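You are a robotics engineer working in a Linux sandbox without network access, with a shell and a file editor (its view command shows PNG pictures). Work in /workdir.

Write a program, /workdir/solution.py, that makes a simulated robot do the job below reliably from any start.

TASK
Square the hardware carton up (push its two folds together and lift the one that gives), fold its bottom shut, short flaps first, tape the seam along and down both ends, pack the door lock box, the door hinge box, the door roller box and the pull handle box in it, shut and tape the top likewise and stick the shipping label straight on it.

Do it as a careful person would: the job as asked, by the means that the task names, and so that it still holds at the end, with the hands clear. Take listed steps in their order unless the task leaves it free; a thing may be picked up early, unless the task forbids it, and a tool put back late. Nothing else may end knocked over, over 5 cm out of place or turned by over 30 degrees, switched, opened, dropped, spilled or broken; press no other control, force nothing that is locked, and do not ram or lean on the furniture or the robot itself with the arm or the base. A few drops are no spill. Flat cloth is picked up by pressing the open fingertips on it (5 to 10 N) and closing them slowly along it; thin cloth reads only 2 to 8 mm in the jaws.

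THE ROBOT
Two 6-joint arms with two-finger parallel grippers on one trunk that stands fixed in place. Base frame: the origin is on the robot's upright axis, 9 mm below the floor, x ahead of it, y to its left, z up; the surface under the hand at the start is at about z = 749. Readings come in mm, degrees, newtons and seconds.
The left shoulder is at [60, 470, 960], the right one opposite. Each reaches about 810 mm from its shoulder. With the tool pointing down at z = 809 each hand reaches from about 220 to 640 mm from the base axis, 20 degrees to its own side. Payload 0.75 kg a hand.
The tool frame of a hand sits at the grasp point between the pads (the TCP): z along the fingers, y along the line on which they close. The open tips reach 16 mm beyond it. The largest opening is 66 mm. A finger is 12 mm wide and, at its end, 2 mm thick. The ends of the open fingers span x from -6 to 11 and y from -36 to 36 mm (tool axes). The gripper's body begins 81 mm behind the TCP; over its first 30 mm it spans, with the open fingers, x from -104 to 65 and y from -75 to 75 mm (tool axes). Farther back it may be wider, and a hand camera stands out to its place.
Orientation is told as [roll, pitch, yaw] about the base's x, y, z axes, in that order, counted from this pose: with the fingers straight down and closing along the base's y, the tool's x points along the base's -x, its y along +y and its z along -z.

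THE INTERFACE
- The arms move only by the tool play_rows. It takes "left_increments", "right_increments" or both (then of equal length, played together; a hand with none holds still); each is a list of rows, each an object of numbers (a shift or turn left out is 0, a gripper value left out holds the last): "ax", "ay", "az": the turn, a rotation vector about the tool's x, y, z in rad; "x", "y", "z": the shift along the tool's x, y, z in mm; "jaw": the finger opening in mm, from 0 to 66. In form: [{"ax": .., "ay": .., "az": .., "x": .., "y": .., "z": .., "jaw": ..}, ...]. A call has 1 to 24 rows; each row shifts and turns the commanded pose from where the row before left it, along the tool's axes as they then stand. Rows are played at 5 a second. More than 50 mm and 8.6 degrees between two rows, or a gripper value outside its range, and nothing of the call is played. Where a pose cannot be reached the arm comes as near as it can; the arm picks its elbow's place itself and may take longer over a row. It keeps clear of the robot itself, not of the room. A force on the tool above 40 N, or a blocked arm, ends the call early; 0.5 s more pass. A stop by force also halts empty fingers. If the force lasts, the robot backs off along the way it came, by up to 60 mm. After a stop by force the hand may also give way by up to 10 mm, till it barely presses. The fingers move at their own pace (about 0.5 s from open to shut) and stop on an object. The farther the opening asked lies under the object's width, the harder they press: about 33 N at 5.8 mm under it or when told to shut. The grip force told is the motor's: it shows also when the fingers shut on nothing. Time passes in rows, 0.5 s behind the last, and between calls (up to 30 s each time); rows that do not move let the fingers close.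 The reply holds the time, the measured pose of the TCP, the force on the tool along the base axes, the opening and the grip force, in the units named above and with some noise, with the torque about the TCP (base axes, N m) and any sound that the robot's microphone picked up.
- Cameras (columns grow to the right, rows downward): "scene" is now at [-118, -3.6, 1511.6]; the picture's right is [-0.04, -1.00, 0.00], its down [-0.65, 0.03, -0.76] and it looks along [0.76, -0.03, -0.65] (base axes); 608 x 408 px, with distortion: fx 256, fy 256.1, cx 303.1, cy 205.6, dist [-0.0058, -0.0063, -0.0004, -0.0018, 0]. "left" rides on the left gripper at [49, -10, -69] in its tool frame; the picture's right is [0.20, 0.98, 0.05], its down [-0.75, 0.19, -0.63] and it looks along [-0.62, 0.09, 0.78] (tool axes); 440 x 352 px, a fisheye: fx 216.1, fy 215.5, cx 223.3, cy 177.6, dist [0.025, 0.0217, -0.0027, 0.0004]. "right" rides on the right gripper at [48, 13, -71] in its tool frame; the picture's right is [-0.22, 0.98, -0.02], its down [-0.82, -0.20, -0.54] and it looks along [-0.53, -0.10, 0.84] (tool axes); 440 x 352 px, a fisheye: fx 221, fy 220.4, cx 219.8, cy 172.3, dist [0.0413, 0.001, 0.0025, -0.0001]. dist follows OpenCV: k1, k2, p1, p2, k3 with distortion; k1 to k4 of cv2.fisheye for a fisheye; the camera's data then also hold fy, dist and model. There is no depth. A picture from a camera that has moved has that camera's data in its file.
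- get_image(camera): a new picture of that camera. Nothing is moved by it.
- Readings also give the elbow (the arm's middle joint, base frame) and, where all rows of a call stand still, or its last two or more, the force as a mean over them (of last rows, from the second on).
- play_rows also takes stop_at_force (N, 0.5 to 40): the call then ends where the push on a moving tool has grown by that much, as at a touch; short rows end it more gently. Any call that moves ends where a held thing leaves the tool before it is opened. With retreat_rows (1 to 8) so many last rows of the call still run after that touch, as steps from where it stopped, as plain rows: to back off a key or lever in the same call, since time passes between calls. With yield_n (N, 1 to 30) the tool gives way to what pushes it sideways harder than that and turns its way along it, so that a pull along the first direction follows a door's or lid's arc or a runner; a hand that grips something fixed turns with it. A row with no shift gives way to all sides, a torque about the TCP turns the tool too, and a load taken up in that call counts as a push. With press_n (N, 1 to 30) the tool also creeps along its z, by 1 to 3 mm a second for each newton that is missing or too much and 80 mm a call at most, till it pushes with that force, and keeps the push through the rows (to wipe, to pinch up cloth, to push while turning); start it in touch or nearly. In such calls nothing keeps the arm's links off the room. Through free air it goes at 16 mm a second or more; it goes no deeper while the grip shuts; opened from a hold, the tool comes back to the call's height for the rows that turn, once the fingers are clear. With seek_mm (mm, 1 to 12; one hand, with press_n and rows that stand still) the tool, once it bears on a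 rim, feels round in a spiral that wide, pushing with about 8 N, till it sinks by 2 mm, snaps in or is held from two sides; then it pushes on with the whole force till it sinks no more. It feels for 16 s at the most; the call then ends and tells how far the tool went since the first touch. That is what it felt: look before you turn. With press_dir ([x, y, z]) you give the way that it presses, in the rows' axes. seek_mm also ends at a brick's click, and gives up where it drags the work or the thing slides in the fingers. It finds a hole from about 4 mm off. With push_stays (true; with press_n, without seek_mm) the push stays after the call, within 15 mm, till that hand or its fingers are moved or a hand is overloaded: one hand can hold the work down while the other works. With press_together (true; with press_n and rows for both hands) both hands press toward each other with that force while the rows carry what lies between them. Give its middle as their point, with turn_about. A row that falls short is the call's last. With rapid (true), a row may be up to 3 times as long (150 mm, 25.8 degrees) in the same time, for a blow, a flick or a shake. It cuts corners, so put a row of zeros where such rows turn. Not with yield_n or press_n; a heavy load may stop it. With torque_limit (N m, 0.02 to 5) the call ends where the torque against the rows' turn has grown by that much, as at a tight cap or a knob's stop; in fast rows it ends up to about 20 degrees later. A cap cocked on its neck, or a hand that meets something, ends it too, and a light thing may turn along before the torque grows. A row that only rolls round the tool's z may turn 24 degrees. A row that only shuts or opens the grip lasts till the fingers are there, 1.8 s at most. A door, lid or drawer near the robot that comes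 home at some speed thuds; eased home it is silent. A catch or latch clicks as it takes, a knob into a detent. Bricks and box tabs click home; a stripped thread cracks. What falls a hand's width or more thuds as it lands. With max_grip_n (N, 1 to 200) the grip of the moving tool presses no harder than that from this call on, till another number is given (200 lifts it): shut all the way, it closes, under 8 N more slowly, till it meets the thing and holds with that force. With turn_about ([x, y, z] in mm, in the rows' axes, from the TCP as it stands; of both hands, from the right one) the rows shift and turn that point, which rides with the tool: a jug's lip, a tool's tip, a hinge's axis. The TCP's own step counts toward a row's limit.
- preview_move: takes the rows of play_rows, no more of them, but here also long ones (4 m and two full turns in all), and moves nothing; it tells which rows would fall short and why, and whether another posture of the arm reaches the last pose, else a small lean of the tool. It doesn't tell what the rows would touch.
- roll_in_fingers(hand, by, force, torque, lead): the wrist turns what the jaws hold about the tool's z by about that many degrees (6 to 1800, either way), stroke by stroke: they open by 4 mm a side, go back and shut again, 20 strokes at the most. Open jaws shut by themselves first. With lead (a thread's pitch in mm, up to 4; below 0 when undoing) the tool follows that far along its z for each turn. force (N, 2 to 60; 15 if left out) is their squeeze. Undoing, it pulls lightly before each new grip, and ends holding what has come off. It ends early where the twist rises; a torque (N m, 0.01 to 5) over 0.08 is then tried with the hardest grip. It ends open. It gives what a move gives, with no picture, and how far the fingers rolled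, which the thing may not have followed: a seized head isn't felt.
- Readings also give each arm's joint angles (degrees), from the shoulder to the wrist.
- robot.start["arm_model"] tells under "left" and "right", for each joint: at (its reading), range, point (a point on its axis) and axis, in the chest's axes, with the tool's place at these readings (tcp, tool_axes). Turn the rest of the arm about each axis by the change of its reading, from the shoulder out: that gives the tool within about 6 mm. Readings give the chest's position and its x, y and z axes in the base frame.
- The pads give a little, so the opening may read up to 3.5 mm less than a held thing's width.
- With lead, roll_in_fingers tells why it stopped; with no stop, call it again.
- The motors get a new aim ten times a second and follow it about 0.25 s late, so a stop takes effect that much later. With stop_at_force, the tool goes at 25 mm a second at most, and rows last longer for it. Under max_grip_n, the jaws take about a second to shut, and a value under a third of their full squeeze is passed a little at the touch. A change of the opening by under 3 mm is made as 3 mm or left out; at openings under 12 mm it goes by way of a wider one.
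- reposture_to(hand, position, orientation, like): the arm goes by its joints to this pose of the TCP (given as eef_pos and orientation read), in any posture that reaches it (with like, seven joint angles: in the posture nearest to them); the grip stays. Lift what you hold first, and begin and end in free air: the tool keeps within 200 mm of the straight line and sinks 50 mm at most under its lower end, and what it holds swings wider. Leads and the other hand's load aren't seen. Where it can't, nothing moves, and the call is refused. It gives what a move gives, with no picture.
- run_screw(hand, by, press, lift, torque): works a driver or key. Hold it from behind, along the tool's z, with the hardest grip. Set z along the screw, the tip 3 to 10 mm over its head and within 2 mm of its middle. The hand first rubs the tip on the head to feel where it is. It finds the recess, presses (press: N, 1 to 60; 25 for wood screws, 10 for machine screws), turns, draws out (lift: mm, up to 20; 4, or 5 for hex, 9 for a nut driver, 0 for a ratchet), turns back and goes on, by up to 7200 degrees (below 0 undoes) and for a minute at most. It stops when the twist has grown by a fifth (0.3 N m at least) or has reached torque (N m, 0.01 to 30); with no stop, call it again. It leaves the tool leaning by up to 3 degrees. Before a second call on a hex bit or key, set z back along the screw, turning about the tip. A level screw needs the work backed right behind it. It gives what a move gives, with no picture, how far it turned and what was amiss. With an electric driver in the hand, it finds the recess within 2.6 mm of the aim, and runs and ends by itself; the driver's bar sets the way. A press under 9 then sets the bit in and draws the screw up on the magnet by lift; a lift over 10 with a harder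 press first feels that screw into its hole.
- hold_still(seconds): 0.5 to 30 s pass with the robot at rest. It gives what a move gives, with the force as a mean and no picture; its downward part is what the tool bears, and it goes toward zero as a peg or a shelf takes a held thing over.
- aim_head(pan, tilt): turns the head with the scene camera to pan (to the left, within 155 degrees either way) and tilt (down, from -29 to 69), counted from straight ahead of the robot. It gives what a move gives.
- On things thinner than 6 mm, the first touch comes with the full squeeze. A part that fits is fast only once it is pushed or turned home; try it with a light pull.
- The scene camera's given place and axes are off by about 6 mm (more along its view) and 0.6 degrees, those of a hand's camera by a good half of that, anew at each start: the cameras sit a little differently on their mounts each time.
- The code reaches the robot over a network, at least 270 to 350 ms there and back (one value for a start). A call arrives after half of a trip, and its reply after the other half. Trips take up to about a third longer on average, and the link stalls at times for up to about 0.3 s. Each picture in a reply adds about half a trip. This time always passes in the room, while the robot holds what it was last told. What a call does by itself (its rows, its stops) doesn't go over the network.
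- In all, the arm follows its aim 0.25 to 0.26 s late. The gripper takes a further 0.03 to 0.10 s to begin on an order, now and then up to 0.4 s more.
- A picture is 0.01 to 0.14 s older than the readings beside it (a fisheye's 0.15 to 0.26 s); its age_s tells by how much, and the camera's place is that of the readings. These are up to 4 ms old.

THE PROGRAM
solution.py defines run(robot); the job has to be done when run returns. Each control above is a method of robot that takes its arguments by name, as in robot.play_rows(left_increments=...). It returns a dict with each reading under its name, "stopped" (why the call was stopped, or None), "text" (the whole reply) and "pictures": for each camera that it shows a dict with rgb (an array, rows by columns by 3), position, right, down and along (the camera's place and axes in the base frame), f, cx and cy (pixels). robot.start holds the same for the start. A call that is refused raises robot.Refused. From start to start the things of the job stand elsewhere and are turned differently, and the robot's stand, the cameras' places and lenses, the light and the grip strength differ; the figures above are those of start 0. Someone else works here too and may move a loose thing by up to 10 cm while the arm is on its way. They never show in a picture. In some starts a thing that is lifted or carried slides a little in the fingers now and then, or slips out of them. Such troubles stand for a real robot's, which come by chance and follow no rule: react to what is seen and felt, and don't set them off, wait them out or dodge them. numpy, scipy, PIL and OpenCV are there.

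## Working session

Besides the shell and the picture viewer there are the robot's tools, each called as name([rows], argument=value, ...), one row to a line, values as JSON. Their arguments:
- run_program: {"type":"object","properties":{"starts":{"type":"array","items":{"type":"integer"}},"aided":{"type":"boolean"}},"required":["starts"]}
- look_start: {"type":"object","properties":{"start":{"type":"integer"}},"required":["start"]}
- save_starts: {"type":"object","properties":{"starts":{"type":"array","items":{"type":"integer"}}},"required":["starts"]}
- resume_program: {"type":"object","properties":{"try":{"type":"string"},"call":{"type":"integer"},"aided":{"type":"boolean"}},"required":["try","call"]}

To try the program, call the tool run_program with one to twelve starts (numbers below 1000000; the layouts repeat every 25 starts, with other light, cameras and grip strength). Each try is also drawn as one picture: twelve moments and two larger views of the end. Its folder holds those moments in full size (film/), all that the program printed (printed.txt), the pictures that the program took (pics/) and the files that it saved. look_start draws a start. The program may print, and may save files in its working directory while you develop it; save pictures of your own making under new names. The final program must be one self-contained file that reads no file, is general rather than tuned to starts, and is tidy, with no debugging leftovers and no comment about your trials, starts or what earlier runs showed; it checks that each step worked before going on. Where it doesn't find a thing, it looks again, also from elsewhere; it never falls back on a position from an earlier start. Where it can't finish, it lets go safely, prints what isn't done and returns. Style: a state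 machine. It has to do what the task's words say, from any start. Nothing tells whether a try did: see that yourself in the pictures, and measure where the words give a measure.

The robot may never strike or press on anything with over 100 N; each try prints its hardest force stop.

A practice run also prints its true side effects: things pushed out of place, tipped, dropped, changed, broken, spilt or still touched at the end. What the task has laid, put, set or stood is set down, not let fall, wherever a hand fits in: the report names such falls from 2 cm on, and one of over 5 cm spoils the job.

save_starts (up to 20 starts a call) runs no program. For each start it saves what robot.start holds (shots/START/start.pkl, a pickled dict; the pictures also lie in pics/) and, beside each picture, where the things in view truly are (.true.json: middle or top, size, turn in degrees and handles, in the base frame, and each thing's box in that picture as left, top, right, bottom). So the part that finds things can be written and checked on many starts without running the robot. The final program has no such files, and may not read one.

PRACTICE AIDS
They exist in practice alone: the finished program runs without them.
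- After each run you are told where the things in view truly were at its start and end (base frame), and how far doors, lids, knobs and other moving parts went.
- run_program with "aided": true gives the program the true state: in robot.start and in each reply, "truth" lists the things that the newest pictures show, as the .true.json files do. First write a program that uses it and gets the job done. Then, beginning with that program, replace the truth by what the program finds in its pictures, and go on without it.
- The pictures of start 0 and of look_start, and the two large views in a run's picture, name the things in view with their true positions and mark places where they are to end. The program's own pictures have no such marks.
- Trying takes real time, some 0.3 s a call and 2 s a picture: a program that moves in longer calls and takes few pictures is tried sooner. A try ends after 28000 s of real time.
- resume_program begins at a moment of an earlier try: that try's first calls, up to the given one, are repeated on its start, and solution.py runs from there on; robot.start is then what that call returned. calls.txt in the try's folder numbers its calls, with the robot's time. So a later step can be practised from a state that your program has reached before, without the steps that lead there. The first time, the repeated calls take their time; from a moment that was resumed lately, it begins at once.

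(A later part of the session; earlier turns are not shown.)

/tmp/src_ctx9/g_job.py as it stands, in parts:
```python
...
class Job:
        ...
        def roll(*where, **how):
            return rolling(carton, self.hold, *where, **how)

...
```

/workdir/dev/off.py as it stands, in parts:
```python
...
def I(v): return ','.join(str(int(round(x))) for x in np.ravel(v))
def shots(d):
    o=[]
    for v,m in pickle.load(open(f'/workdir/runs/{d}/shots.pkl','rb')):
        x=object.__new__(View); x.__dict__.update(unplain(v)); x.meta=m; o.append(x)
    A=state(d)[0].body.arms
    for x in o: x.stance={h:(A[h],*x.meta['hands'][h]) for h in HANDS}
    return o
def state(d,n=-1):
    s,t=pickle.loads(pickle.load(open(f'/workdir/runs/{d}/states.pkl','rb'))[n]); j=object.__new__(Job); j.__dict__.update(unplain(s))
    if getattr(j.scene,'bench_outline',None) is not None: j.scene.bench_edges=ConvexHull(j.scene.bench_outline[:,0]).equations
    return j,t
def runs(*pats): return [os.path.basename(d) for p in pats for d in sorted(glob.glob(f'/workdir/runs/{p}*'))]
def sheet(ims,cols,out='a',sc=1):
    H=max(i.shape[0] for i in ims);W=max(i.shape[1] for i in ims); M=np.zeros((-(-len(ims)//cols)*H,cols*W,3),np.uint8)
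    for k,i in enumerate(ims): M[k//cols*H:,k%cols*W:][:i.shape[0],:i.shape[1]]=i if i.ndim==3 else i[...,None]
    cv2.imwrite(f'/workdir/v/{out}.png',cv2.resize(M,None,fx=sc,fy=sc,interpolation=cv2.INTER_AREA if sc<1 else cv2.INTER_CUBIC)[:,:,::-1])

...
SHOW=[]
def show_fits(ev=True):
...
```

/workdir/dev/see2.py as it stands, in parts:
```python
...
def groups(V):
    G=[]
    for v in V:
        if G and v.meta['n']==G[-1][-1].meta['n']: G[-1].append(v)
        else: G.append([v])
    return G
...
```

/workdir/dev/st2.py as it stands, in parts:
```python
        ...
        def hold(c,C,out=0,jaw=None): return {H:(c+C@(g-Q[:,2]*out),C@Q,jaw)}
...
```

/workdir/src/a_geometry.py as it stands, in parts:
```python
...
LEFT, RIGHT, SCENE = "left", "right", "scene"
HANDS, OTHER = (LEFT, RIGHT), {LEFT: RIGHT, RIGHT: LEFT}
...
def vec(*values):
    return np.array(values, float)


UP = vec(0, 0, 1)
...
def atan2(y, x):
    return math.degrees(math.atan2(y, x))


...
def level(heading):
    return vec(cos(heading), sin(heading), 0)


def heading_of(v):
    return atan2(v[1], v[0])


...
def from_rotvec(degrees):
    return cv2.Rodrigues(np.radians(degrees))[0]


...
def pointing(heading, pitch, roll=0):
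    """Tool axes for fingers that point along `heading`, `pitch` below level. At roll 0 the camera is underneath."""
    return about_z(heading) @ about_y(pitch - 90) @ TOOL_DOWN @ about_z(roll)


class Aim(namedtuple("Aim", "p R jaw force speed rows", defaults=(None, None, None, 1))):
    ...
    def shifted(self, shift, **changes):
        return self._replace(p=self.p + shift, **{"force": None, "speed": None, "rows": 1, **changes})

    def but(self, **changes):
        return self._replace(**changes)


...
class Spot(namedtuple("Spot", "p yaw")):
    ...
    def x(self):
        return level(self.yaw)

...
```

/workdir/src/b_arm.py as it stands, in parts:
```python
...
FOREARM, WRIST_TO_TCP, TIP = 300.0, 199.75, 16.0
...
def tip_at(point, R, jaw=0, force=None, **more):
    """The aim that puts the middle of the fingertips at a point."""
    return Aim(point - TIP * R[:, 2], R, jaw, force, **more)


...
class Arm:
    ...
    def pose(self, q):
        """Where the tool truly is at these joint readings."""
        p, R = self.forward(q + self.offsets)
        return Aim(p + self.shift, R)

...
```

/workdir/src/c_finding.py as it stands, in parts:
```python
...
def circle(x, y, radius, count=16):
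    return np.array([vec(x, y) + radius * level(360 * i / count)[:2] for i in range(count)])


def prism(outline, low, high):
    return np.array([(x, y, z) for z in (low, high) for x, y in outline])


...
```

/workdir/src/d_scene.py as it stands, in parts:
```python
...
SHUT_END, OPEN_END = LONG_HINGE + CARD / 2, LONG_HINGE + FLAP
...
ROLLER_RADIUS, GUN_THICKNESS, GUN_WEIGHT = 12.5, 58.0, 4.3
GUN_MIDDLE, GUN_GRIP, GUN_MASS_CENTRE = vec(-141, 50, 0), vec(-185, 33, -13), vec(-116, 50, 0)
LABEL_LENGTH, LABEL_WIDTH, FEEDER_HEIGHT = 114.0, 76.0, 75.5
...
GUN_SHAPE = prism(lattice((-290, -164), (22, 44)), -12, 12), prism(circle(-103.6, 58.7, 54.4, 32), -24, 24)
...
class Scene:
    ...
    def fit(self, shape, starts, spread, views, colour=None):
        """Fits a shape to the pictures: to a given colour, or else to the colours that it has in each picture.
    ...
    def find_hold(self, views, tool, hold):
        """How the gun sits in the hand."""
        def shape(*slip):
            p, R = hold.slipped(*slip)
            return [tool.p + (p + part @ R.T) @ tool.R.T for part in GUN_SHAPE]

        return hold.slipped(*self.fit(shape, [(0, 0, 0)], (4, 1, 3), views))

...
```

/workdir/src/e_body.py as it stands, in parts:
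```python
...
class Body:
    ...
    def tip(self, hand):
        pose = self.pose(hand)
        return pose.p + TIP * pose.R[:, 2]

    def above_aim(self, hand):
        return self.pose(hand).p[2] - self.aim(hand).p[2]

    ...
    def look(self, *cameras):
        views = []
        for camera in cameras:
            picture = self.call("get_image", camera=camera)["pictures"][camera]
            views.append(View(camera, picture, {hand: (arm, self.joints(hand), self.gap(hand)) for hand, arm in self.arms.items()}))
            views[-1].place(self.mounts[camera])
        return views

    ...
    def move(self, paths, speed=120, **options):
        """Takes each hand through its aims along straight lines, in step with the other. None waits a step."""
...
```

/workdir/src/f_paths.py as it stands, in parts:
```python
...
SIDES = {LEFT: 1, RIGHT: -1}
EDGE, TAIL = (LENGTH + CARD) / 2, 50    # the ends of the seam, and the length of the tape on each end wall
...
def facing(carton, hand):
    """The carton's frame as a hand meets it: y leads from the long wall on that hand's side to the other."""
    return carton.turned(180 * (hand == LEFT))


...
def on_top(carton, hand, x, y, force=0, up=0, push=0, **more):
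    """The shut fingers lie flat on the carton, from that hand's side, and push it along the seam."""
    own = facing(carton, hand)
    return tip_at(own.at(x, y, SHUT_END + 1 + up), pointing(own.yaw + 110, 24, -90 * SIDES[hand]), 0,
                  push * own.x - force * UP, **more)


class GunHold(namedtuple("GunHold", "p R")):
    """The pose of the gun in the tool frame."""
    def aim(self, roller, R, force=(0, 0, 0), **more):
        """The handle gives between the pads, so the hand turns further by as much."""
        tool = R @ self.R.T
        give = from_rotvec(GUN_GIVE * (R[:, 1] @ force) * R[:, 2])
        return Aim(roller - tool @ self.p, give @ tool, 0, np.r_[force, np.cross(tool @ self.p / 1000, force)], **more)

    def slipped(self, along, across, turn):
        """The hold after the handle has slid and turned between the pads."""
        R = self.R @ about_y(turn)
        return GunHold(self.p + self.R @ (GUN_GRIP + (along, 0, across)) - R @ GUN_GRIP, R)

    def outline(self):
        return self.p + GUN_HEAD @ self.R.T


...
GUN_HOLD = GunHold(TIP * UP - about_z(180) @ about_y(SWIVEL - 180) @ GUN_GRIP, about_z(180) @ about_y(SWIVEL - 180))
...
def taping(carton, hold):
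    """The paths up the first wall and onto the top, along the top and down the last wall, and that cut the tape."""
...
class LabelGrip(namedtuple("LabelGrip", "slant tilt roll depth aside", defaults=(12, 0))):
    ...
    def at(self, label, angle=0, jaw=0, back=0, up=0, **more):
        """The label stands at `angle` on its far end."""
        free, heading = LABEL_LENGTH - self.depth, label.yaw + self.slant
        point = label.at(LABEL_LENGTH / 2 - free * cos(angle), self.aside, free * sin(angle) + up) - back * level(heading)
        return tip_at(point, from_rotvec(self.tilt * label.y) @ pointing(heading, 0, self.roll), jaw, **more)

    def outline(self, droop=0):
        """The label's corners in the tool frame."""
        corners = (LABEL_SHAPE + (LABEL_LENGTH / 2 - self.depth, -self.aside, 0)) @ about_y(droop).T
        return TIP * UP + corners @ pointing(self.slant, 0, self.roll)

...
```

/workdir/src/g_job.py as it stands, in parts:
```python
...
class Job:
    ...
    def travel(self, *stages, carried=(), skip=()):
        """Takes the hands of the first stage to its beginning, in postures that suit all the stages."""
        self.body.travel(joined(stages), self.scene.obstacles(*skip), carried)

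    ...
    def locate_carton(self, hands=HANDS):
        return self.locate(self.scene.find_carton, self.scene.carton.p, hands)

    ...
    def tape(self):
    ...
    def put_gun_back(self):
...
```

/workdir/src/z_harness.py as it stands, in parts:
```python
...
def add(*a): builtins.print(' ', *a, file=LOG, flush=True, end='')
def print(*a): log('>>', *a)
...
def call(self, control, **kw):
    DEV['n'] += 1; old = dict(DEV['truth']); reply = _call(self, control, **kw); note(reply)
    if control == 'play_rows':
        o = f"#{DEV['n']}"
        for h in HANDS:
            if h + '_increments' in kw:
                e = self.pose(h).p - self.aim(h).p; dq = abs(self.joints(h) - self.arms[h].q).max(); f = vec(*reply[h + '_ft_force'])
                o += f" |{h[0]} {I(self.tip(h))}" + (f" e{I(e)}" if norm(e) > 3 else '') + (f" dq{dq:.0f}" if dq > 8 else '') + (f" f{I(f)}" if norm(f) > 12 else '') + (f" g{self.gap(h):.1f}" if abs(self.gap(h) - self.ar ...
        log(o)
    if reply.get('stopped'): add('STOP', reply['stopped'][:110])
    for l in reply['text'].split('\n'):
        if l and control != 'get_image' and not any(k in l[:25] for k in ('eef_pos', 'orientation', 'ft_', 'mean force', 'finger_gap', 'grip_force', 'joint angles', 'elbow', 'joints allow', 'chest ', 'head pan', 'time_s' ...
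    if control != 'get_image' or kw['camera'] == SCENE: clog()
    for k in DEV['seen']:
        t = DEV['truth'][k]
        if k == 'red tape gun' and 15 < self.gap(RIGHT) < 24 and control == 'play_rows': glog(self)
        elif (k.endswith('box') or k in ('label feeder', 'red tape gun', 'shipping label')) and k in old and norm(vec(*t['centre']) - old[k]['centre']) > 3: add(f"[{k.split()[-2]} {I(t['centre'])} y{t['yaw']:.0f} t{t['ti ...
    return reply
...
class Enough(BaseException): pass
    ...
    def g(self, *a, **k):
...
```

View /workdir/v/a.png

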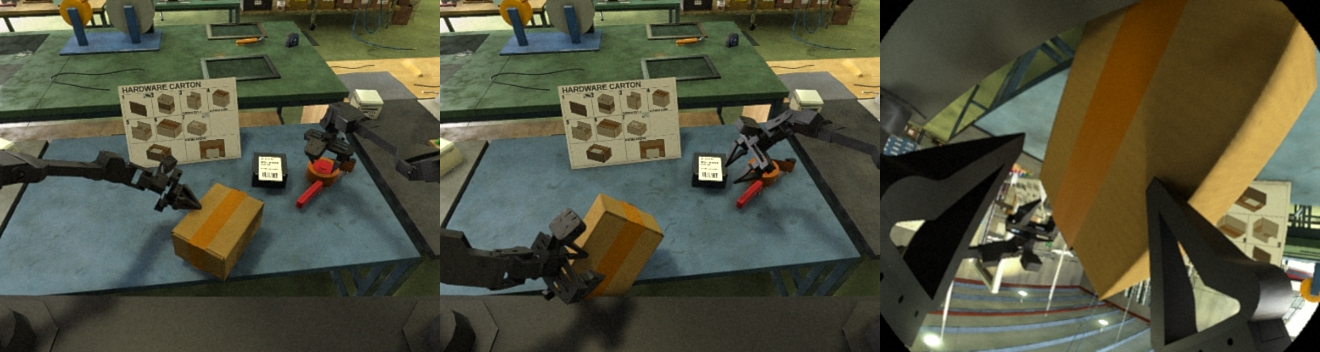

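```bash
cd /workdir && cat > dev/x.py <<'E'
def extra(job):
    body, scene = job.body, job.scene
    job.tape(); c = scene.carton
    def top(y, pitch, force=0, up=0, x=0, **m):
        own = facing(c, LEFT)
        return tip_at(own.at(x, y, SHUT_END + 1 + up), pointing(own.yaw + 110, pitch, -90), 0, -force * UP, **m)
    def stuck(): return body.above_aim(LEFT) < -7
    def free(y):
        body.move({LEFT: [top(y, 24, 2), top(y, 6, 5, up=(77 + y) * .28, rows=6), top(y, 6, 0, up=(77 + y) * .28 + 3, rows=3), top(y, 6, 0, up=35)]}, 40); add('LEVER', 'stuck' if stuck() else 'free')
        if stuck():
            body.move({LEFT: [top(y, 6, 0, up=5), top(y, -6, 8, up=(77 + y) * .5, rows=6), top(y, 0, 0, up=35)]}, 40); add('LEVER2', 'stuck' if stuck() else 'free')
        if stuck():
            body.move({LEFT: [top(y, 20, 0), top(y, 20, 0, rows=4).but(jaw=30), top(y, 60, 0, rows=6), top(y, 60, 0, up=30)]}, 40); add('STEEP', 'stuck' if stuck() else 'free')
        if stuck(): raise Enough
    if stuck(): add('STUCK'); free(-55)
    job.put_gun_back(); c = job.locate_carton()
    job.travel({LEFT: [top(-55, 24, up=40)]})
    for pitch, force in ((18, 14), (18, 22), (21, 14), (21, 22), (24, 8), (24, 14), (24, 22), (30, 8), (30, 14), (30, 22), (45, 6), (45, 10), (45, 16)):
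        body.move({LEFT: [top(-55, pitch, up=20), top(-55, pitch, force, rows=4), top(-55, pitch, force, x=3, rows=5), top(-55, pitch, force, x=-3, rows=5)]}, 60); add(pitch, force, f"{body.tip(LEFT)[2]:.1f}")
        body.move({LEFT: [top(-55, pitch, rows=2), top(-55, pitch, up=30)]}, 60)
        if stuck(): add('STUCK'); free(-55)
E
./mk resume=109_start23:343 extra=x away
```

```text
(no output)
```

resume_program(try="109_start23", call=343, aided=true)

```text
start 23: the program ran to its end; ended at 892 s after 59 calls; force stops 0; side effects: none; picture: runs/110_start23/film.png
truly, at the start (base frame, mm): hardware carton middle [469.0, 123.0, 749.0], turned -88.0 degrees; door lock box middle [645.0, 142.0, 767.0], turned 82.0 degrees; hardware carton inside top [424.0, 121.0, 826.0], turned -88.0 degrees; door hinge box middle [391.0, 340.0, 763.0], turned -171.0 degrees; door roller box middle [577.0, 394.0, 768.0], turned 109.0 degrees; pull handle box middle [298.0, 399.0, 762.0], turned -84.0 degrees; shipping label middle [629.0, -136.0, 822.0], turned -94.0 degrees; hardware carton back bottom flap middle [386.0, -30.0, 758.0], turned to 0.0 degrees (shut 90.0, open 0.0); hardware carton back wall middle [474.0, -27.0, 758.0], turned to 178.0 degrees (shut 90.0, open 0.0); hardware carton front bottom flap middle [380.0, 119.0, 749.0], turned to 0.0 degrees (shut 90.0, open 0.0); hardware carton left bottom flap middle [383.0, 150.0, 755.0], turned to 0.0 degrees (shut 90.0, open 0.0); hardware carton left wall middle [468.0, 153.0, 755.0], turned to 2.0 degrees (shut 90.0, open 0.0); hardware carton back top flap middle [563.0, -24.0, 758.0], turned to 0.0 degrees (shut 90.0, open 0.0); hardware carton front top flap middle [558.0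, 126.0, 749.0], turned to 0.0 degrees (shut 90.0, open 0.0); hardware carton left top flap middle [553.0, 156.0, 755.0], turned to 0.0 degrees (shut 90.0, open 0.0); label feeder middle [655.0, -137.0, 785.0], turned -94.0 degrees
truly, at the end (base frame, mm): hardware carton middle [326.0, -76.0, 800.0], turned 147.0 degrees; shipping label middle [629.0, -136.0, 822.0], turned -94.0 degrees; hardware carton back top flap middle [387.0, 22.0, 850.0], turned to 90.1 degrees (shut 90.0, open 0.0); hardware carton back wall middle [408.0, 54.0, 800.0], turned to 91.5 degrees (shut 90.0, open 0.0); hardware carton right top flap middle [310.0, 27.0, 847.0], turned to 89.8 degrees (shut 90.0, open 0.0); hardware carton front top flap middle [348.0, -44.0, 850.0], turned to 90.1 degrees (shut 90.0, open 0.0); hardware carton left top flap middle [424.0, -50.0, 847.0], turned to 89.8 degrees (shut 90.0, open 0.0); hardware carton right wall middle [278.0, 48.0, 800.0], turned to 88.5 degrees (shut 90.0, open 0.0); hardware carton left wall middle [456.0, -70.0, 800.0], turned to 88.5 degrees (shut 90.0, open 0.0); label feeder middle [655.0, -137.0, 785.0], turned -94.0 degrees; leaflet middle [827.0, 181.0, 880.0], turned -81.0 degrees
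truly, parts that move: hardware carton back bottom flap turns from 90 (shut) to 0 (open) degrees: 0 at the start, -1.5 to 90.3 on the way, 90 at the end; hardware carton back wall turns from 90 (shut) to 0 (open) degrees: 178 at the start, 45 to 178 on the way, 91.5 at the end; hardware carton front bottom flap turns from 90 (shut) to 0 (open) degrees: 0 at the start, 0 to 90.3 on the way, 90 at the end; hardware carton left bottom flap turns from 90 (shut) to 0 (open) degrees: 0 at the start, 0 to 101.3 on the way, 89.7 at the end; hardware carton left wall turns from 90 (shut) to 0 (open) degrees: 2 at the start, 2 to 135 on the way, 88.5 at the end; hardware carton back top flap turns from 90 (shut) to 0 (open) degrees: 0 at the start, -49.1 to 90.3 on the way, 90.1 at the end; hardware carton front top flap turns from 90 (shut) to 0 (open) degrees: 0 at the start, -52.2 to 90.3 on the way, 90.1 at the end; hardware carton left top flap turns from 90 (shut) to 0 (open) degrees: 0 at the start, 0 to 145 on the way, 89.8 at the end
```

```bash
cd /workdir && ./rg 110_start23 359 450 330 | sed 's/\[[a-z][^]]*\]//g; s/G1[0-9,-]* a[0-9-]* R[0-9,-]*//'| cut -c1-150
```

```text
--- 110_start23
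#359 |l 398,77,890 e0,4,-23 f1,-1,-19 C 369,28,837 y150 w88 up2,57,1     STUCK
#360 |l 393,62,885 e3,3,-4 C 365,3,800 y152 w88     LEVER free
#361 |r 613,-355,939 e2,-5,3 f-15,-3,-6 g21.8 G127,36,147 a40 z799
#362 |r 618,-354,909 e1,-4,10 f-19,-4,-2 g21.8 G126,37,147 a40 z768
#363 |r 581,-294,764 g21.9 G186,32,3 a90 z776
#364 |r 583,-292,860 e1,-1,-5 (sr2) {gun -1,0 -1°}
#367 |l 271,156,975 e1,2,-1 |r 270,-134,976 (slr4) {carton 0,1 0° s0 87,85,87,88}
#371 |l 389,53,896
#372 |l 392,53,853 f-13,10,24 C 368,0,800 y152 w88 18 14 852.7
#373 |l 390,54,880 e0,1,-4
#374 |l 395,54,852 e2,3,-2 f-16,15,33 18 22 852.0
#375 |l 389,54,880 e-1,1,-4
#376 |l 397,55,851 e4,3,-2 f-12,11,21 C 372,-4,800 y151 w88 21 14 851.4
#377 |l 390,55,881 e0,2,-3
#378 |l 394,55,851 e1,3,-3 f-16,16,32 C 375,-8,800 y151 w88 21 22 850.8
#379 |l 391,54,880 e1,1,-3
#380 |l 395,54,852 e3,2,-2 f-10,9,14 24 8 851.5
#381 |l 389,55,878 e-1,2,-6
#382 |l 394,53,851 e1,2,-3 f-12,11,21 C 379,-12,800 y150 w88 24 14 850.7
#383 |l 385,58,860 e-5,5,-23 f9,-7,-19 C 369,-4,806 y150 w88 up3,57,1 STUCK
#384 |l 393,56,885 e3,3,-4 C 375,-12,800 y150 w88 LEVER free
#385 |l 396,55,851 e3,3,-3 f-15,13,30 24 22 850.8
#386 |l 386,57,861 e-4,4,-22 f7,-6,-18 C 369,-8,806 y149 w88 up-1,57,4 STUCK
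#387 |l 391,54,885 e1,1,-4 C 368,-13,800 y148 w88 LEVER free
#388 |l 395,54,852 e2,2,-2 f-9,9,12 30 8 851.6
#389 |l 389,56,882 e-1,3,-2
#390 |l 394,55,851 e1,4,-3 f-10,11,20 30 14 850.8
#391 |l 386,56,867 e-4,3,-17 f5,-4,-14 C 366,-9,808 y148 w88 up0,57,6 STUCK
#392 |l 392,56,885 e2,3,-4 C 367,-13,800 y148 w88 LEVER free
#393 |l 395,54,851 e2,3,-3 f-15,14,28 30 22 850.8
#394 |l 387,58,867 e-3,4,-17 f3,-4,-15 C 364,-6,808 y146 w88 up0,57,6 STUCK
#395 |l 393,57,886 e3,4,-3 C 366,-10,800 y146 w88 LEVER free
#396 |l 390,54,851 e-3,2,-2 f-9,7,6 45 6 851.4
#397 |l 390,52,883
#398 |l 389,54,851 e-3,2,-3 f-10,10,12 45 10 851.0
#399 |l 389,53,882
#400 |l 389,55,851 e-4,3,-3 f-11,12,18 45 16 850.6
#401 |l 389,54,882
== end t=889 cpu=2
```

```bash
cd /workdir && ./ed f <<'E'
np.interp(angle, (0, 50), (12, 22))
=>
np.interp(angle, (0, 50, 75, 90), (12, 22, 22, 21))
====
pointing(own.yaw + 110, 24, -90 * SIDES[hand]), 0,
                  push * own.x - force * UP, **more)

=>
pointing(own.yaw + 110, 21 if force > 8 else 24, -90 * SIDES[hand]), 0,
                  push * own.x - force * UP, **more)


def rocking_off(aim, heel):
    """Pressed hard, a fingertip digs into the card. It comes free as the fingers rock back on a point `heel` behind it."""
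    along = level(heading_of(aim.R[:, 2]))
    pivot, turn = aim.p + TIP * aim.R[:, 2] - heel * along, from_rotvec(math.degrees(6 / heel) * np.cross(along, UP))
    rocked = aim.but(p=pivot + turn @ (aim.p - pivot), R=turn @ aim.R, force=-5 * UP, rows=5)
    return [rocked, rocked.shifted(2 * UP, rows=2), rocked.shifted(20 * UP)]

E
./ed g <<'E'
                   RIGHT: [on_top(first, RIGHT, 25, -27, rows=3), on_top(first, RIGHT, 25, -27, up=20),
                           on_top(first, RIGHT, 45, -80, up=70, speed=150)]}, 40)
=>
                   RIGHT: [*rocking_off(body.aim(RIGHT), 55), on_top(first, RIGHT, 45, -80, up=70, speed=150)]}, 40)
====
        body.move({LEFT: [pressing.but(rows=2), pressing.shifted(20 * UP), on_top(carton, LEFT, 0, -55, up=20),
                          on_top(carton, LEFT, 0, -55, 12, rows=4)]}, 60)
=>
        body.move({LEFT: [*rocking_off(pressing, 70), on_top(carton, LEFT, 0, -55, up=20), on_top(carton, LEFT, 0, -55, 12, rows=4)]}, 60)
====
        body.move({LEFT: [on_top(carton, LEFT, 0, -55, rows=2), on_top(carton, LEFT, 0, -70, up=60)]})
=>
        body.move({LEFT: [*rocking_off(body.aim(LEFT), 25), on_top(carton, LEFT, 0, -70, up=60)]}, 80)
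====
        body.move({hand: [body.aim(hand).but(rows=3), body.aim(hand).shifted(60 * UP)] for hand in HANDS}, 60)
=>
        body.move({hand: [*rocking_off(body.aim(hand), 40), body.aim(hand).shifted(60 * UP)] for hand in HANDS}, 60)
E
cat > /tmp/a.py <<'E'
exec(open('/workdir/dev/off.py').read())
show_fits()
j,t=state('109_start25',379); V=shots('109_start25'); g=V[162:164]; arm,q,_=g[1].stance[RIGHT]
h=j.scene.find_hold(g,arm.pose(q),GUN_HOLD); print(h.p,GUN_HOLD.p,j.scene.agreement)
sheet(SHOW[-2]+SHOW[-1],4,sc=0.9)
E
python3 /tmp/a.py; grep -h "hold" runs/109*/log.txt runs/105*/log.txt | sed 's/.* G/G/; s/R[0-9,-]* *([a-z0-9]*)//' | tr '\n' ';'; ./rg 109_start25 371 379 200
```

```text
[156.  33. 127.] [150.1  33.  125. ] 0.49436878563686915
G144,33,130 a48   {hold 147,33,129 a49};G144,33,130 a48   {hold 147,33,129 a49};G148,32,130 a48   {hold 148,33,129 a49};G133,34,140 a43   {hold 137,33,138 a44};G131,34,140 a42   {hold 139,33,137 a45};G122,32,155 a37   {hold 126,33,154 a40};G125,34,154 a38   {hold 126,33,155 a39};G119,34,159 a36   {hold 126,33,155 a39};G142,35,131 a47   {hold 143,33,132 a47};G139,33,152 a47   {hold 156,33,127 a53};G143,32,131 a47   {hold 144,33,132 a47};G143,34,132 a47   {hold 144,33,133 a47};G148,34,129 a49   {hold 149,33,128 a49};G148,33,130 a48   {hold 148,33,127 a49};G145,34,132 a47   {hold 146,33,132 a48};G145,33,130 a48   {hold 147,33,130 a49};G136,33,138 a44   {hold 138,33,136 a45};G146,34,130 a48   {hold 147,33,128 a49};G144,35,130 a48   {hold 147,33,129 a49};G144,35,128 a48   {hold 149,33,129 a48};G145,35,131 a47   {hold 147,33,132 a48};--- 109_start25
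== take_gun @371 t=800
#372 |r 400,-390,865 (sr160) {gun -1,0 -0°}
#375 |r 400,-390,844
#376 |r 398,-389,761 e-2,-1,-5 g22.1 G188,30,-3 a90 z778
#377 |r 476,-403,911 g24.8 [tape 511,-398,866 y-19 t49]
#378 |r 476,-404,911 f-12,-2,-3 g22.8 G153,47,133 a53 z768
#379 |r 477,-404,948 e-1,-1,-3 g21.8 G143,31,150 a48 z790
== tape @379 t=822
```

View /workdir/v/a.png

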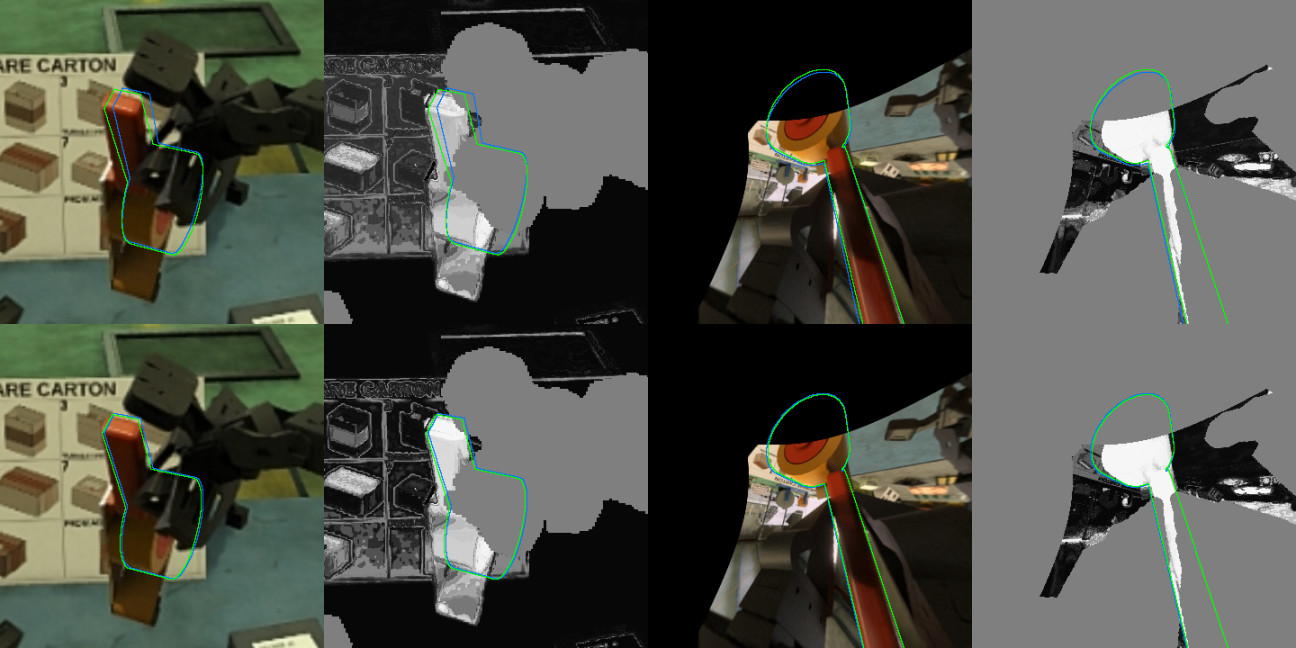

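```bash
cd /workdir && cat > dev/see3.py <<'E'
exec(open('/workdir/dev/off.py').read())
exec(open('/workdir/dev/see2.py').read().split("if __name__")[0].split('\n',1)[1])
def holds(*pats):
  for r in runs(*pats):
    S=state(r)[0].scene
    for g in groups(shots(r)):
        m=g[-1].meta; arm,q,gap=g[-1].stance[RIGHT]
        if m['state']!='tape': continue
        t=arm.pose(q); T=m['truth']['red tape gun']; c=vec(*T['centre']); v=vec(*T['handles'][0])-c
        R=Rotation.align_vectors([v,-t.R[:,1]],[vec(-93.3,-17.3,0),vec(0,1,0)],weights=[np.inf,1])[0].as_matrix()
        yield r,S,g,t,GunHold(t.R.T@(c-R@GUN_MIDDLE-t.p),t.R.T@R)
E
cat > /tmp/a.py <<'E'
exec(open('/workdir/dev/see3.py').read())
HEAD=prism(np.r_[circle(0,0,12.5),[(-60,22),(-90,5)]],-24,24)
show_fits()
for r,S,g,t,H in holds('109','105'):
    d=(H.p+H.R@GUN_GRIP-TIP*UP)@GUN_HOLD.R
    o=f"{r[-2:]} slip {I(d[::2]):7} a{atan2(H.R[0,0],H.R[2,0]):.0f}"
    for shp,sp,st in ((GUN_SHAPE,(4,1,3),[(0,0,0)]),(GUN_SHAPE,(5,5,3),[(0,0,0)]),((*GUN_SHAPE,HEAD),(5,5,3),[(0,0,0)]),((*GUN_SHAPE,HEAD),(5,5,3),[(0,0,0),(14,0,0),(7,0,10),(7,0,-10)])):
        def shape(*slip):
            p,R=GUN_HOLD.slipped(*slip); return [t.p+(p+x@R.T)@t.R.T for x in shp]
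        h=GUN_HOLD.slipped(*S.fit(shape,st,sp,g)); o+=f" | {I(((h.p-H.p)@H.R)[::2]):7} a{atan2(h.R[0,0],h.R[2,0]):.0f} {S.agreement:.2f}"
    print(o)
    if abs(d[0])>12: sheet(SHOW[-1],4,sc=0.9)
E
python3 /tmp/a.py
```

```text
20 slip -2,0    a48 | 1,2     a49 0.64 | 1,2     a49 0.64 | 0,2     a49 0.72 | 0,2     a48 0.72
20 slip -1,0    a47 | 0,5     a49 0.66 | 0,5     a49 0.66 | -1,2    a48 0.72 | -1,2    a48 0.73
21 slip 1,0     a48 | 0,1     a49 0.53 | 0,1     a49 0.53 | -1,-1   a49 0.49 | -1,0    a49 0.46
23 slip -3,2    a43 | 1,2     a44 0.65 | 2,3     a45 0.67 | 0,3     a45 0.82 | 0,3     a45 0.80
23 slip -4,2    a42 | 3,7     a45 0.61 | 2,5     a45 0.60 | 1,5     a45 0.81 | 0,5     a45 0.81
24 slip 0,0     a37 | 1,4     a40 0.39 | 2,3     a40 0.41 | 2,0     a39 0.48 | 1,1     a39 0.47
24 slip 2,1     a38 | 1,1     a39 0.51 | 2,1     a40 0.37 | 1,-2    a39 0.50 | 0,-2    a39 0.47
24 slip 0,-1    a36 | 1,8     a39 0.32 | 2,5     a39 0.35 | 1,2     a38 0.47 | 2,2     a38 0.45
25 slip -3,1    a47 | 1,0     a47 0.58 | 3,1     a47 0.59 | 1,2     a47 0.63 | 2,2     a48 0.61
25 slip 9,-17   a47 | -5,30   a53 0.49 | -2,-1   a46 0.59 | -2,3    a47 0.52 | -3,4    a47 0.51
25 slip -2,0    a47 | 2,1     a47 0.59 | 2,2     a48 0.59 | 0,3     a48 0.54 | 1,3     a48 0.53
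26 slip -2,-1   a47 | 2,2     a47 0.59 | 2,2     a47 0.59 | 1,3     a47 0.57 | 0,3     a47 0.55
26 slip 1,1     a49 | 0,1     a49 0.60 | 1,2     a49 0.60 | 0,2     a49 0.45 | 0,2     a49 0.45
29 slip 1,0     a49 | -1,2    a49 0.52 | -1,2    a49 0.52 | -1,2    a49 0.50 | -1,2    a49 0.48
29 slip 0,0     a47 | 1,2     a48 0.55 | 0,5     a48 0.55 | -1,3    a48 0.42 | -1,3    a48 0.41
29 slip -2,-1   a47 | 2,4     a49 0.54 | 2,4     a49 0.54 | 1,4     a48 0.43 | 0,3     a48 0.44
28 slip -2,1    a44 | 0,2     a45 0.69 | 0,3     a45 0.70 | -1,1    a45 0.67 | 0,2     a45 0.67
28 slip 0,0     a48 | -1,2    a49 0.67 | 0,2     a49 0.67 | 0,1     a49 0.70 | 0,1     a49 0.71
28 slip -2,-3   a48 | 2,3     a49 0.68 | 3,3     a49 0.68 | 1,0     a49 0.71 | 1,1     a49 0.72
37 slip -1,2    a48 | 2,0     a48 0.48 | 2,0     a48 0.49 | 1,0     a48 0.55 | 1,0     a48 0.47
37 slip -1,1    a47 | 3,2     a48 0.58 | 2,2     a47 0.59 | 2,1     a48 0.49 | 1,1     a48 0.50
```

```bash
cd /workdir && ./ed d <<'E'
GUN_HEAD = 
=>
GUN_NOSE = prism([*circle(0, 0, ROLLER_RADIUS), (-60, 22), (-90, 5)], -24, 24)
GUN_HEAD = 
====
 for part in GUN_SHAPE]

        return hold.slipped(*self.fit(shape, [(0, 0, 0)], (4, 1, 3), views))
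=>
 for part in (*GUN_SHAPE, GUN_NOSE)]

        return hold.slipped(*self.fit(shape, [(0, 0, 0)], (5, 5, 3), views))
E
./rg 109_start24 207 238 330 | sed 's/\[[a-z][^]]*\]//g; s/ f[0-9,-]* / /g'| cut -c1-170; grep -h "(slr" runs/109_start24/log.txt | grep tape | sed 's/.*(slr/slr/'
```

```text
--- 109_start24
#207 |r 485,-491,936 e0,0,-3 g21.9 G125,34,152 a38 z780
== tape @207 t=395
#208 |r 531,-220,1124 e1,3,-7 g21.9 G122,35,155 a37 R161,-54,110
#209 |r 469,-30,1153 e1,4,1 g21.9 G122,32,155 a37 R146,51,107 (sr98) {hold 126,33,154 a40}
#212 |r 498,-49,1058 g21.9 G123,34,155 a37 R141,10,7
#213 |l 338,-6,915 e4,0,-2 |r 482,-43,1064 e-2,3,-1 g22.5 G124,19,157 a37 R121,7,13
#214 |r 435,-22,1118 e3,1,-1 g21.9 G123,33,156 a37 R95,12,66
#215 |l 338,-7,915 e4,0,-2 |r 384,-4,1116 e2,-3,0 g21.9 <<heard: rip, rip>> G123,34,156 a37 R49,5,65
#216 |l 381,51,914 e1,1,-3 G123,34,157 a37 R49,5,65
#217 |r 218,72,1094 e4,1,1 g21.9 <<heard: rip, rip, rip, rip>> G125,27,155 a38 R-68,8,65
#218 |r 182,87,1089 g21.9 <<heard: rip>> G126,27,155 a38 R-98,7,65
#219 |l 381,50,914 e1,1,-3 |r 162,96,1077 e13,-4,0 g21.9 G126,31,154 a38 R-102,3,66
#220 |r 133,108,1049 g21.9 G125,34,154 a38 R-129,6,42
#221 |r 140,104,1044 e4,-1,-6 g22.5 G122,48,155 a37 R-123,5,33
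#222 |r 139,105,1010 e10,-3,1 g23.1 G119,52,155 a36 R-121,6,2
#223 |r 292,38,1186 g21.9 <<heard: snap>> G122,38,159 a37 R-147,13,144
#224 |l 384,61,975 e-1,-2,-2 G124,38,158 a37 R-148,8,144
== put_gun_back @224 t=446
#225 |r 501,-347,1121 e2,0,-4 g21.9 G125,38,157 a37 z983
#226 |r 487,-492,938 g21.9 G124,35,158 a37 z776
#227 |r 489,-493,904 e4,-2,5 g21.9 G141,39,142 a44 z757
#228 |r 413,-520,755 g22.2 G192,38,5 a90 z765
#229 |r 413,-519,853 (sr100) {gun -2,0 1°}
== check_tape @231 t=466
#232 |l 321,8,1033 |r 645,-494,971 e2,3,-1
#235 |l 177,129,1001 e2,3,-1 |r 485,-159,1004 (slr102) {carton 1,0 1° s0 86,95,87,90} {tape 100,0,0}
>> The tape does not cover the seam and both ends; taping again.
== fold_long_flaps @238 t=479
slr102)  {carton 1,0 1° s0 86,95,87,90}  {tape 100,0,0}
slr117)  {carton 2,0 1° s0 87,98,87,90}  {tape 100,14,0}
slr132)  {carton 1,-1 1° s0 86,96,87,90}  {tape 100,14,0}
```

```bash
cd /workdir && cat > dev/x.py <<'E'
def extra(job):
    body, scene = job.body, job.scene
    carton, pressing = scene.carton, body.aim(LEFT)
    job.travel({RIGHT: sum(taping(carton, job.hold), [])}, carried=job.hold.outline(), skip=["gun"])
    job.hold = scene.find_hold(body.look(SCENE, RIGHT), body.pose(RIGHT), job.hold)
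    first, _, _ = taping(carton, job.hold); roll = functools.partial(rolling, carton, job.hold)
    body.move({RIGHT: first[:3]}); add('grip', body.readings['right_grip_force'])
    for f in (3, 4, 5, 6, 7.5):
        body.move({RIGHT: [roll(-EDGE, TAIL, -90, 6, f, rows=3), roll(-EDGE, TAIL - 9, -90, 6, f, rows=4)], LEFT: [pressing.but(force=(f - 1) * carton.x - 14 * UP)]}, 30); add('F', f, I(body.readings['right_ft_force']))
        if f == 3: body.look(SCENE, RIGHT)
    body.move({RIGHT: [roll(-EDGE, 8, -90, 8, 5, lift=2)]}, 30)
E
./mk resume=109_start24:207 extra=x away
```

```text
(no output)
```

resume_program(try="109_start24", call=207, aided=true)

```text
start 24: the program ran to its end; ended at 427 s after 14 calls; force stops 1, the hardest at 46 N; side effects: hp carton front bottom is still touched; hp gun is still touched; hp carton back bottom is still touched; picture: runs/111_start24/film.png
truly, at the start (base frame, mm): hardware carton middle [425.0, 74.0, 738.0], turned -78.0 degrees; door lock box middle [358.0, 249.0, 754.0], turned 57.0 degrees; hardware carton inside top [381.0, 64.0, 815.0], turned -78.0 degrees; door hinge box middle [482.0, 248.0, 751.0], turned -85.0 degrees; door roller box middle [610.0, 207.0, 755.0], turned -74.0 degrees; pull handle box middle [356.0, 412.0, 750.0], turned 2.0 degrees; shipping label middle [607.0, -246.0, 811.0], turned -56.0 degrees; hardware carton back bottom flap middle [370.0, -92.0, 747.0], turned to 0.0 degrees (shut 90.0, open 0.0); hardware carton front bottom flap middle [338.0, 55.0, 738.0], turned to 0.0 degrees (shut 90.0, open 0.0); hardware carton left bottom flap middle [335.0, 85.0, 744.0], turned to 0.0 degrees (shut 90.0, open 0.0); hardware carton back wall middle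 [456.0, -73.0, 747.0], turned to 178.0 degrees (shut 90.0, open 0.0); hardware carton left wall middle [418.0, 103.0, 744.0], turned to 2.0 degrees (shut 90.0, open 0.0); hardware carton left top flap middle [501.0, 121.0, 744.0], turned to 0.0 degrees (shut 90.0, open 0.0); hardware carton back top flap middle [543.0, -54.0, 747.0], turned to 0.0 degrees (shut 90.0, open 0.0); hardware carton front top flap middle [511.0, 93.0, 738.0], turned to 0.0 degrees (shut 90.0, open 0.0)
truly, at the end (base frame, mm): hardware carton middle [322.0, -71.0, 863.0], turned -24.0 degrees; door lock box middle [326.0, 299.0, 754.0], turned 58.0 degrees; hardware carton inside top [354.0, -1.0, 907.0], turned -24.0 degrees; door hinge box middle [468.0, 319.0, 751.0], turned 0.0 degrees; door roller box middle [504.0, 424.0, 755.0], turned -1.0 degrees; pull handle box middle [356.0, 412.0, 750.0], turned 2.0 degrees; shipping label middle [607.0, -246.0, 811.0], turned -56.0 degrees; hardware carton back bottom flap middle [375.0, 32.0, 913.0], turned to 90.3 degrees (shut 90.0, open 0.0); hardware carton front bottom flap middle [338.0, -36.0, 913.0], turned to 89.8 degrees (shut 90.0, open 0.0); hardware carton left bottom flap middle [293.0, 25.0, 909.0], turned to 90.0 degrees (shut 90.0, open 0.0); hardware carton right bottom flap middle [420.0, -29.0, 909.0], turned to 90.0 degrees (shut 90.0, open 0.0); red tape gun middle [484.0, -53.0, 1054.0], turned -39.0 degrees; hardware carton back wall middle [391.0, 67.0, 863.0], turned to 92.6 degrees (shut 90.0, open 0.0); hardware carton left wall middle [259.0, 42.0, 863.0], turned to 87.4 degrees (shut 90.0, open 0.0); hardware carton right wall middle [454.0, -46.0, 863.0], turned to 87.4 degrees (shut 90.0, open 0.0); hardware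 carton back top flap middle [391.0, 66.0, 774.0], turned to 0.2 degrees (shut 90.0, open 0.0)
truly, parts that move: hardware carton back bottom flap turns from 90 (shut) to 0 (open) degrees: 0 at the start, -0.8 to 90.3 on the way, 90.3 at the end; hardware carton front bottom flap turns from 90 (shut) to 0 (open) degrees: 0 at the start, 0 to 90.3 on the way, 89.8 at the end; hardware carton left bottom flap turns from 90 (shut) to 0 (open) degrees: 0 at the start, 0 to 101.4 on the way, 90 at the end; hardware carton back wall turns from 90 (shut) to 0 (open) degrees: 178 at the start, 45 to 178 on the way, 92.6 at the end; hardware carton left wall turns from 90 (shut) to 0 (open) degrees: 2 at the start, 2 to 135 on the way, 87.4 at the end; hardware carton left top flap turns from 90 (shut) to 0 (open) degrees: 0 at the start, 0 to 0 on the way, -0 at the end; hardware carton back top flap turns from 90 (shut) to 0 (open) degrees: 0 at the start, -2.5 to 6.7 on the way, 0.2 at the end; hardware carton front top flap turns from 90 (shut) to 0 (open) degrees: 0 at the start, -4.1 to 3.3 on the way, 3.3 at the end
```

```bash
cd /workdir && ./rg 111_start24 207 450 330 | sed 's/\[[a-z][^]]*\]//g'| cut -c1-200; grep -h -m3 "grip" runs/109_start2[0-6]/calls.txt | head -3 | cut -c1-200
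```

```text
--- 111_start24
#208 |r 531,-220,1124 e1,3,-7 g21.9 C 357,-4,863 y-23 w87 bb=90 fb=90 lb=90 ft=3 G122,36,155 a37 R161,-54,110
#209 |r 469,-30,1152 e1,4,1 f9,10,1 g21.9 G122,32,155 a37 R146,51,107 (sr0) {hold 123,33,156 a39}
#212 |r 487,-46,1052 e3,1,-3 f12,10,0 g21.9 rb=90 G122,34,155 a37 R122,7,2 grip 20.4
#213 |l 338,-6,915 e4,0,-2 f-9,6,18 |r 481,-44,1064 e-3,3,-1 f-8,-12,-10 g22.5 G125,18,158 a37 R121,5,12 F 3 -8,-12,-10 (sr2)
#216 |l 338,-6,915 e4,0,-2 f-5,4,17 |r 480,-42,1062 e-3,5,-2 f-4,-11,-9 g23.1 <<heard: rip>> G125,14,157 a38 R121,3,11 F 4 -4,-11,-9
#217 |l 338,-6,915 e4,0,-2 f-12,8,18 |r 477,-42,1059 e-6,5,-5 f-4,-12,-10 g24.3  F 5 -4,-12,-10
#218 |l 339,-6,915 e5,0,-2 f-10,6,18 |r 474,-40,1060 e-9,7,-4 f-4,-12,-10 g25.8 F 6 -4,-12,-10
#219 |l 342,-6,915 e8,1,-2 f-12,4,18 |r 471,-39,1057 e-11,8,-7 f-3,-13,-13 g27.6  F 7.5 -3,-13,-13
#220 |r 462,-28,1094 e-15,16,-3 g27.0 
== end t=424 cpu=1
```

```bash
cd /workdir && sed -i 's/vec(-185, 33, -13)/vec(-185, 33, -24)/' src/d_scene.py && sed -i 's/15 < self.gap(RIGHT) < 24 and/15 < self.gap(RIGHT) < 32 and self.arms[RIGHT].load and/' src/z_harness.py && ./mk resume=109_start24:198 until=fold_long_flaps,turn_over away && cat > tl <<'E'
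#!/bin/bash
# tl RUN from to - terse log
./rg $1 $2 $3 400 | sed 's/\[[a-z][^]]*\]//g; s/ f[0-9,-]* / /g; s/heard: //' | tr -s ' ' | cut -c1-${4:-170}
E
chmod +x tl
```

```text
(no output)
```

resume_program(try="109_start24", call=198, aided=true)

```text
start 24: the program ran to its end; ended at 485 s after 41 calls; force stops 1, the hardest at 46 N; side effects: none; picture: runs/112_start24/film.png
truly, at the start (base frame, mm): hardware carton middle [425.0, 74.0, 738.0], turned -78.0 degrees; door lock box middle [358.0, 249.0, 754.0], turned 57.0 degrees; hardware carton inside top [381.0, 64.0, 815.0], turned -78.0 degrees; door hinge box middle [482.0, 248.0, 751.0], turned -85.0 degrees; door roller box middle [610.0, 207.0, 755.0], turned -74.0 degrees; pull handle box middle [356.0, 412.0, 750.0], turned 2.0 degrees; shipping label middle [607.0, -246.0, 811.0], turned -56.0 degrees; hardware carton back bottom flap middle [370.0, -92.0, 747.0], turned to 0.0 degrees (shut 90.0, open 0.0); hardware carton front bottom flap middle [338.0, 55.0, 738.0], turned to 0.0 degrees (shut 90.0, open 0.0); hardware carton left bottom flap middle [335.0, 85.0, 744.0], turned to 0.0 degrees (shut 90.0, open 0.0); hardware carton back wall middle [456.0, -73.0, 747.0], turned to 178.0 degrees (shut 90.0, open 0.0); hardware carton left wall middle [418.0, 103.0, 744.0], turned to 2.0 degrees (shut 90.0, open 0.0); hardware carton left top flap middle [501.0, 121.0, 744.0], turned to 0.0 degrees (shut 90.0, open 0.0); hardware carton back top flap middle [543.0, -54.0, 747.0], turned to 0.0 degrees (shut 90.0, open 0.0); hardware carton front top flap middle [511.0, 93.0, 738.0], turned to 0.0 degrees (shut 90.0, open 0.0)
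truly, at the end (base frame, mm): hardware carton middle [325.0, -73.0, 863.0], turned -23.0 degrees; door lock box middle [326.0, 299.0, 754.0], turned 58.0 degrees; hardware carton inside top [355.0, -2.0, 907.0], turned -23.0 degrees; door hinge box middle [468.0, 319.0, 751.0], turned 0.0 degrees; door roller box middle [504.0, 424.0, 755.0], turned -1.0 degrees; pull handle box middle [356.0, 412.0, 750.0], turned 2.0 degrees; shipping label middle [607.0, -246.0, 811.0], turned -56.0 degrees; hardware carton right bottom flap middle [422.0, -29.0, 909.0], turned to 90.0 degrees (shut 90.0, open 0.0); hardware carton left bottom flap middle [294.0, 22.0, 909.0], turned to 90.0 degrees (shut 90.0, open 0.0); hardware carton right wall middle [456.0, -45.0, 863.0], turned to 87.4 degrees (shut 90.0, open 0.0); hardware carton left wall middle [260.0, 38.0, 863.0], turned to 87.4 degrees (shut 90.0, open 0.0); hardware carton front bottom flap middle [340.0, -38.0, 913.0], turned to 90.3 degrees (shut 90.0, open 0.0); hardware carton back bottom flap middle [376.0, 31.0, 913.0], turned to 90.3 degrees (shut 90.0, open 0.0); hardware carton right top flap middle [456.0, -45.0, 778.0], turned to 0.0 degrees (shut 90.0, open 0.0); hardware carton left top flap middle [260.0, 38.0, 778.0], turned to -0.0 degrees (shut 90.0, open 0.0); hardware carton back wall middle [391.0, 66.0, 863.0], turned to 92.6 degrees (shut 90.0, open 0.0)
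truly, parts that move: hardware carton back bottom flap turns from 90 (shut) to 0 (open) degrees: 0 at the start, -0.8 to 90.3 on the way, 90.3 at the end; hardware carton front bottom flap turns from 90 (shut) to 0 (open) degrees: 0 at the start, 0 to 90.3 on the way, 90.3 at the end; hardware carton left bottom flap turns from 90 (shut) to 0 (open) degrees: 0 at the start, 0 to 101.4 on the way, 90 at the end; hardware carton back wall turns from 90 (shut) to 0 (open) degrees: 178 at the start, 45 to 178 on the way, 92.6 at the end; hardware carton left wall turns from 90 (shut) to 0 (open) degrees: 2 at the start, 2 to 135 on the way, 87.4 at the end; hardware carton left top flap turns from 90 (shut) to 0 (open) degrees: 0 at the start, 0 to 0 on the way, -0 at the end; hardware carton back top flap turns from 90 (shut) to 0 (open) degrees: 0 at the start, -3.2 to 6.7 on the way, -1.5 at the end; hardware carton front top flap turns from 90 (shut) to 0 (open) degrees: 0 at the start, -4.1 to 3.3 on the way, 1.3 at the end
```

```bash
cd /workdir && ./tl 112_start24 202 240
```

```text
--- 112_start24
#203 |r 414,-518,822 ft=3
#204 |r 412,-520,740 e-1,0,-3 g21.9
#205 |r 476,-493,889 e-1,0,-3 g21.9 
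#206 |r 476,-493,889 e-1,0,-3 g21.9
#207 |r 478,-493,930 g21.9 G147,33,127 a45 z795
== tape @207 t=394
#208 |r 534,-224,1128 g21.9 G147,33,127 a44 R137,-64,132
#209 |r 473,-19,1150 e1,5,-2 g21.9 G146,34,128 a44 R144,26,103 (sr2) {hold 147,33,127 a46}
#212 |r 503,-39,1054 g21.9 G146,35,127 a45 R140,7,6
#213 |l 338,-6,915 e4,0,-2 |r 486,-30,1059 e-4,4,-2 g22.5 G150,13,129 a45 R123,5,10
#214 |r 442,-11,1115 e5,0,0 g21.9 <<rip>> G149,31,129 a45 R101,9,65
#215 |l 338,-6,915 e4,0,-2 |r 391,7,1112 e3,-3,0 g21.9 <<rip, rip>> G150,30,126 a46 R55,0,65
#216 |l 380,50,915 bt=-3 G152,29,125 a46 R55,-2,65
#217 |r 224,84,1088 g22.5 <<rip, rip, rip>> G152,17,125 a46 R-63,1,65
#218 |r 188,98,1083 g22.2 <<rip>> G149,22,129 a45 R-95,4,64
#219 |l 380,50,915 |r 168,107,1073 e11,-3,-1 g21.9 G148,30,130 a44 R-101,4,64
#220 |r 140,120,1046 g21.9 G149,36,127 a45 R-130,4,38
#221 |r 152,113,1043 e8,-2,-4 g22.5 <<snap, rip>> G154,56,116 a48 R-122,-12,31
#222 |r 147,116,1007 e9,-3,0 g22.5 G156,57,113 a49 R-123,-15,-2
#223 |r 296,51,1181 g21.9 <<snap>> G158,52,113 a49 R-160,-9,148
#224 |l 387,63,975 G154,51,121 a47 R-160,-2,146
== put_gun_back @224 t=447
#225 |r 498,-334,1118 g21.9 G154,51,120 a47 z1025
#226 |r 477,-494,933 g21.9 G154,49,120 a47 z803
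#227 |r 479,-494,891 g21.9 G154,49,119 a47 z763
#228 |r 412,-520,742 g22.2 
#229 |r 412,-520,842 (sr4) {gun -3,-2 -1°}
== check_tape @231 t=467
#232 |l 322,8,1033 |r 644,-491,961
#235 |l 177,128,1001 e3,2,-1 |r 485,-159,1003 (slr6) {carton 1,-1 1° s0 87,97,87,103} {tape 92,71,100}
== turn_over @238 t=480
== end t=480 cpu=2
```

```bash
cd /workdir && cat > /tmp/a.py <<'E'
exec(open('/workdir/dev/off.py').read())
V=shots('111_start24'); a,b=V[1].rgb,V[3].rgb
e=cv2.Canny(a,60,140); c=b.copy(); c[e>0]=(0,255,0)
sheet([a,b,c],3)
E
python3 /tmp/a.py
```

```text
(no output)
```

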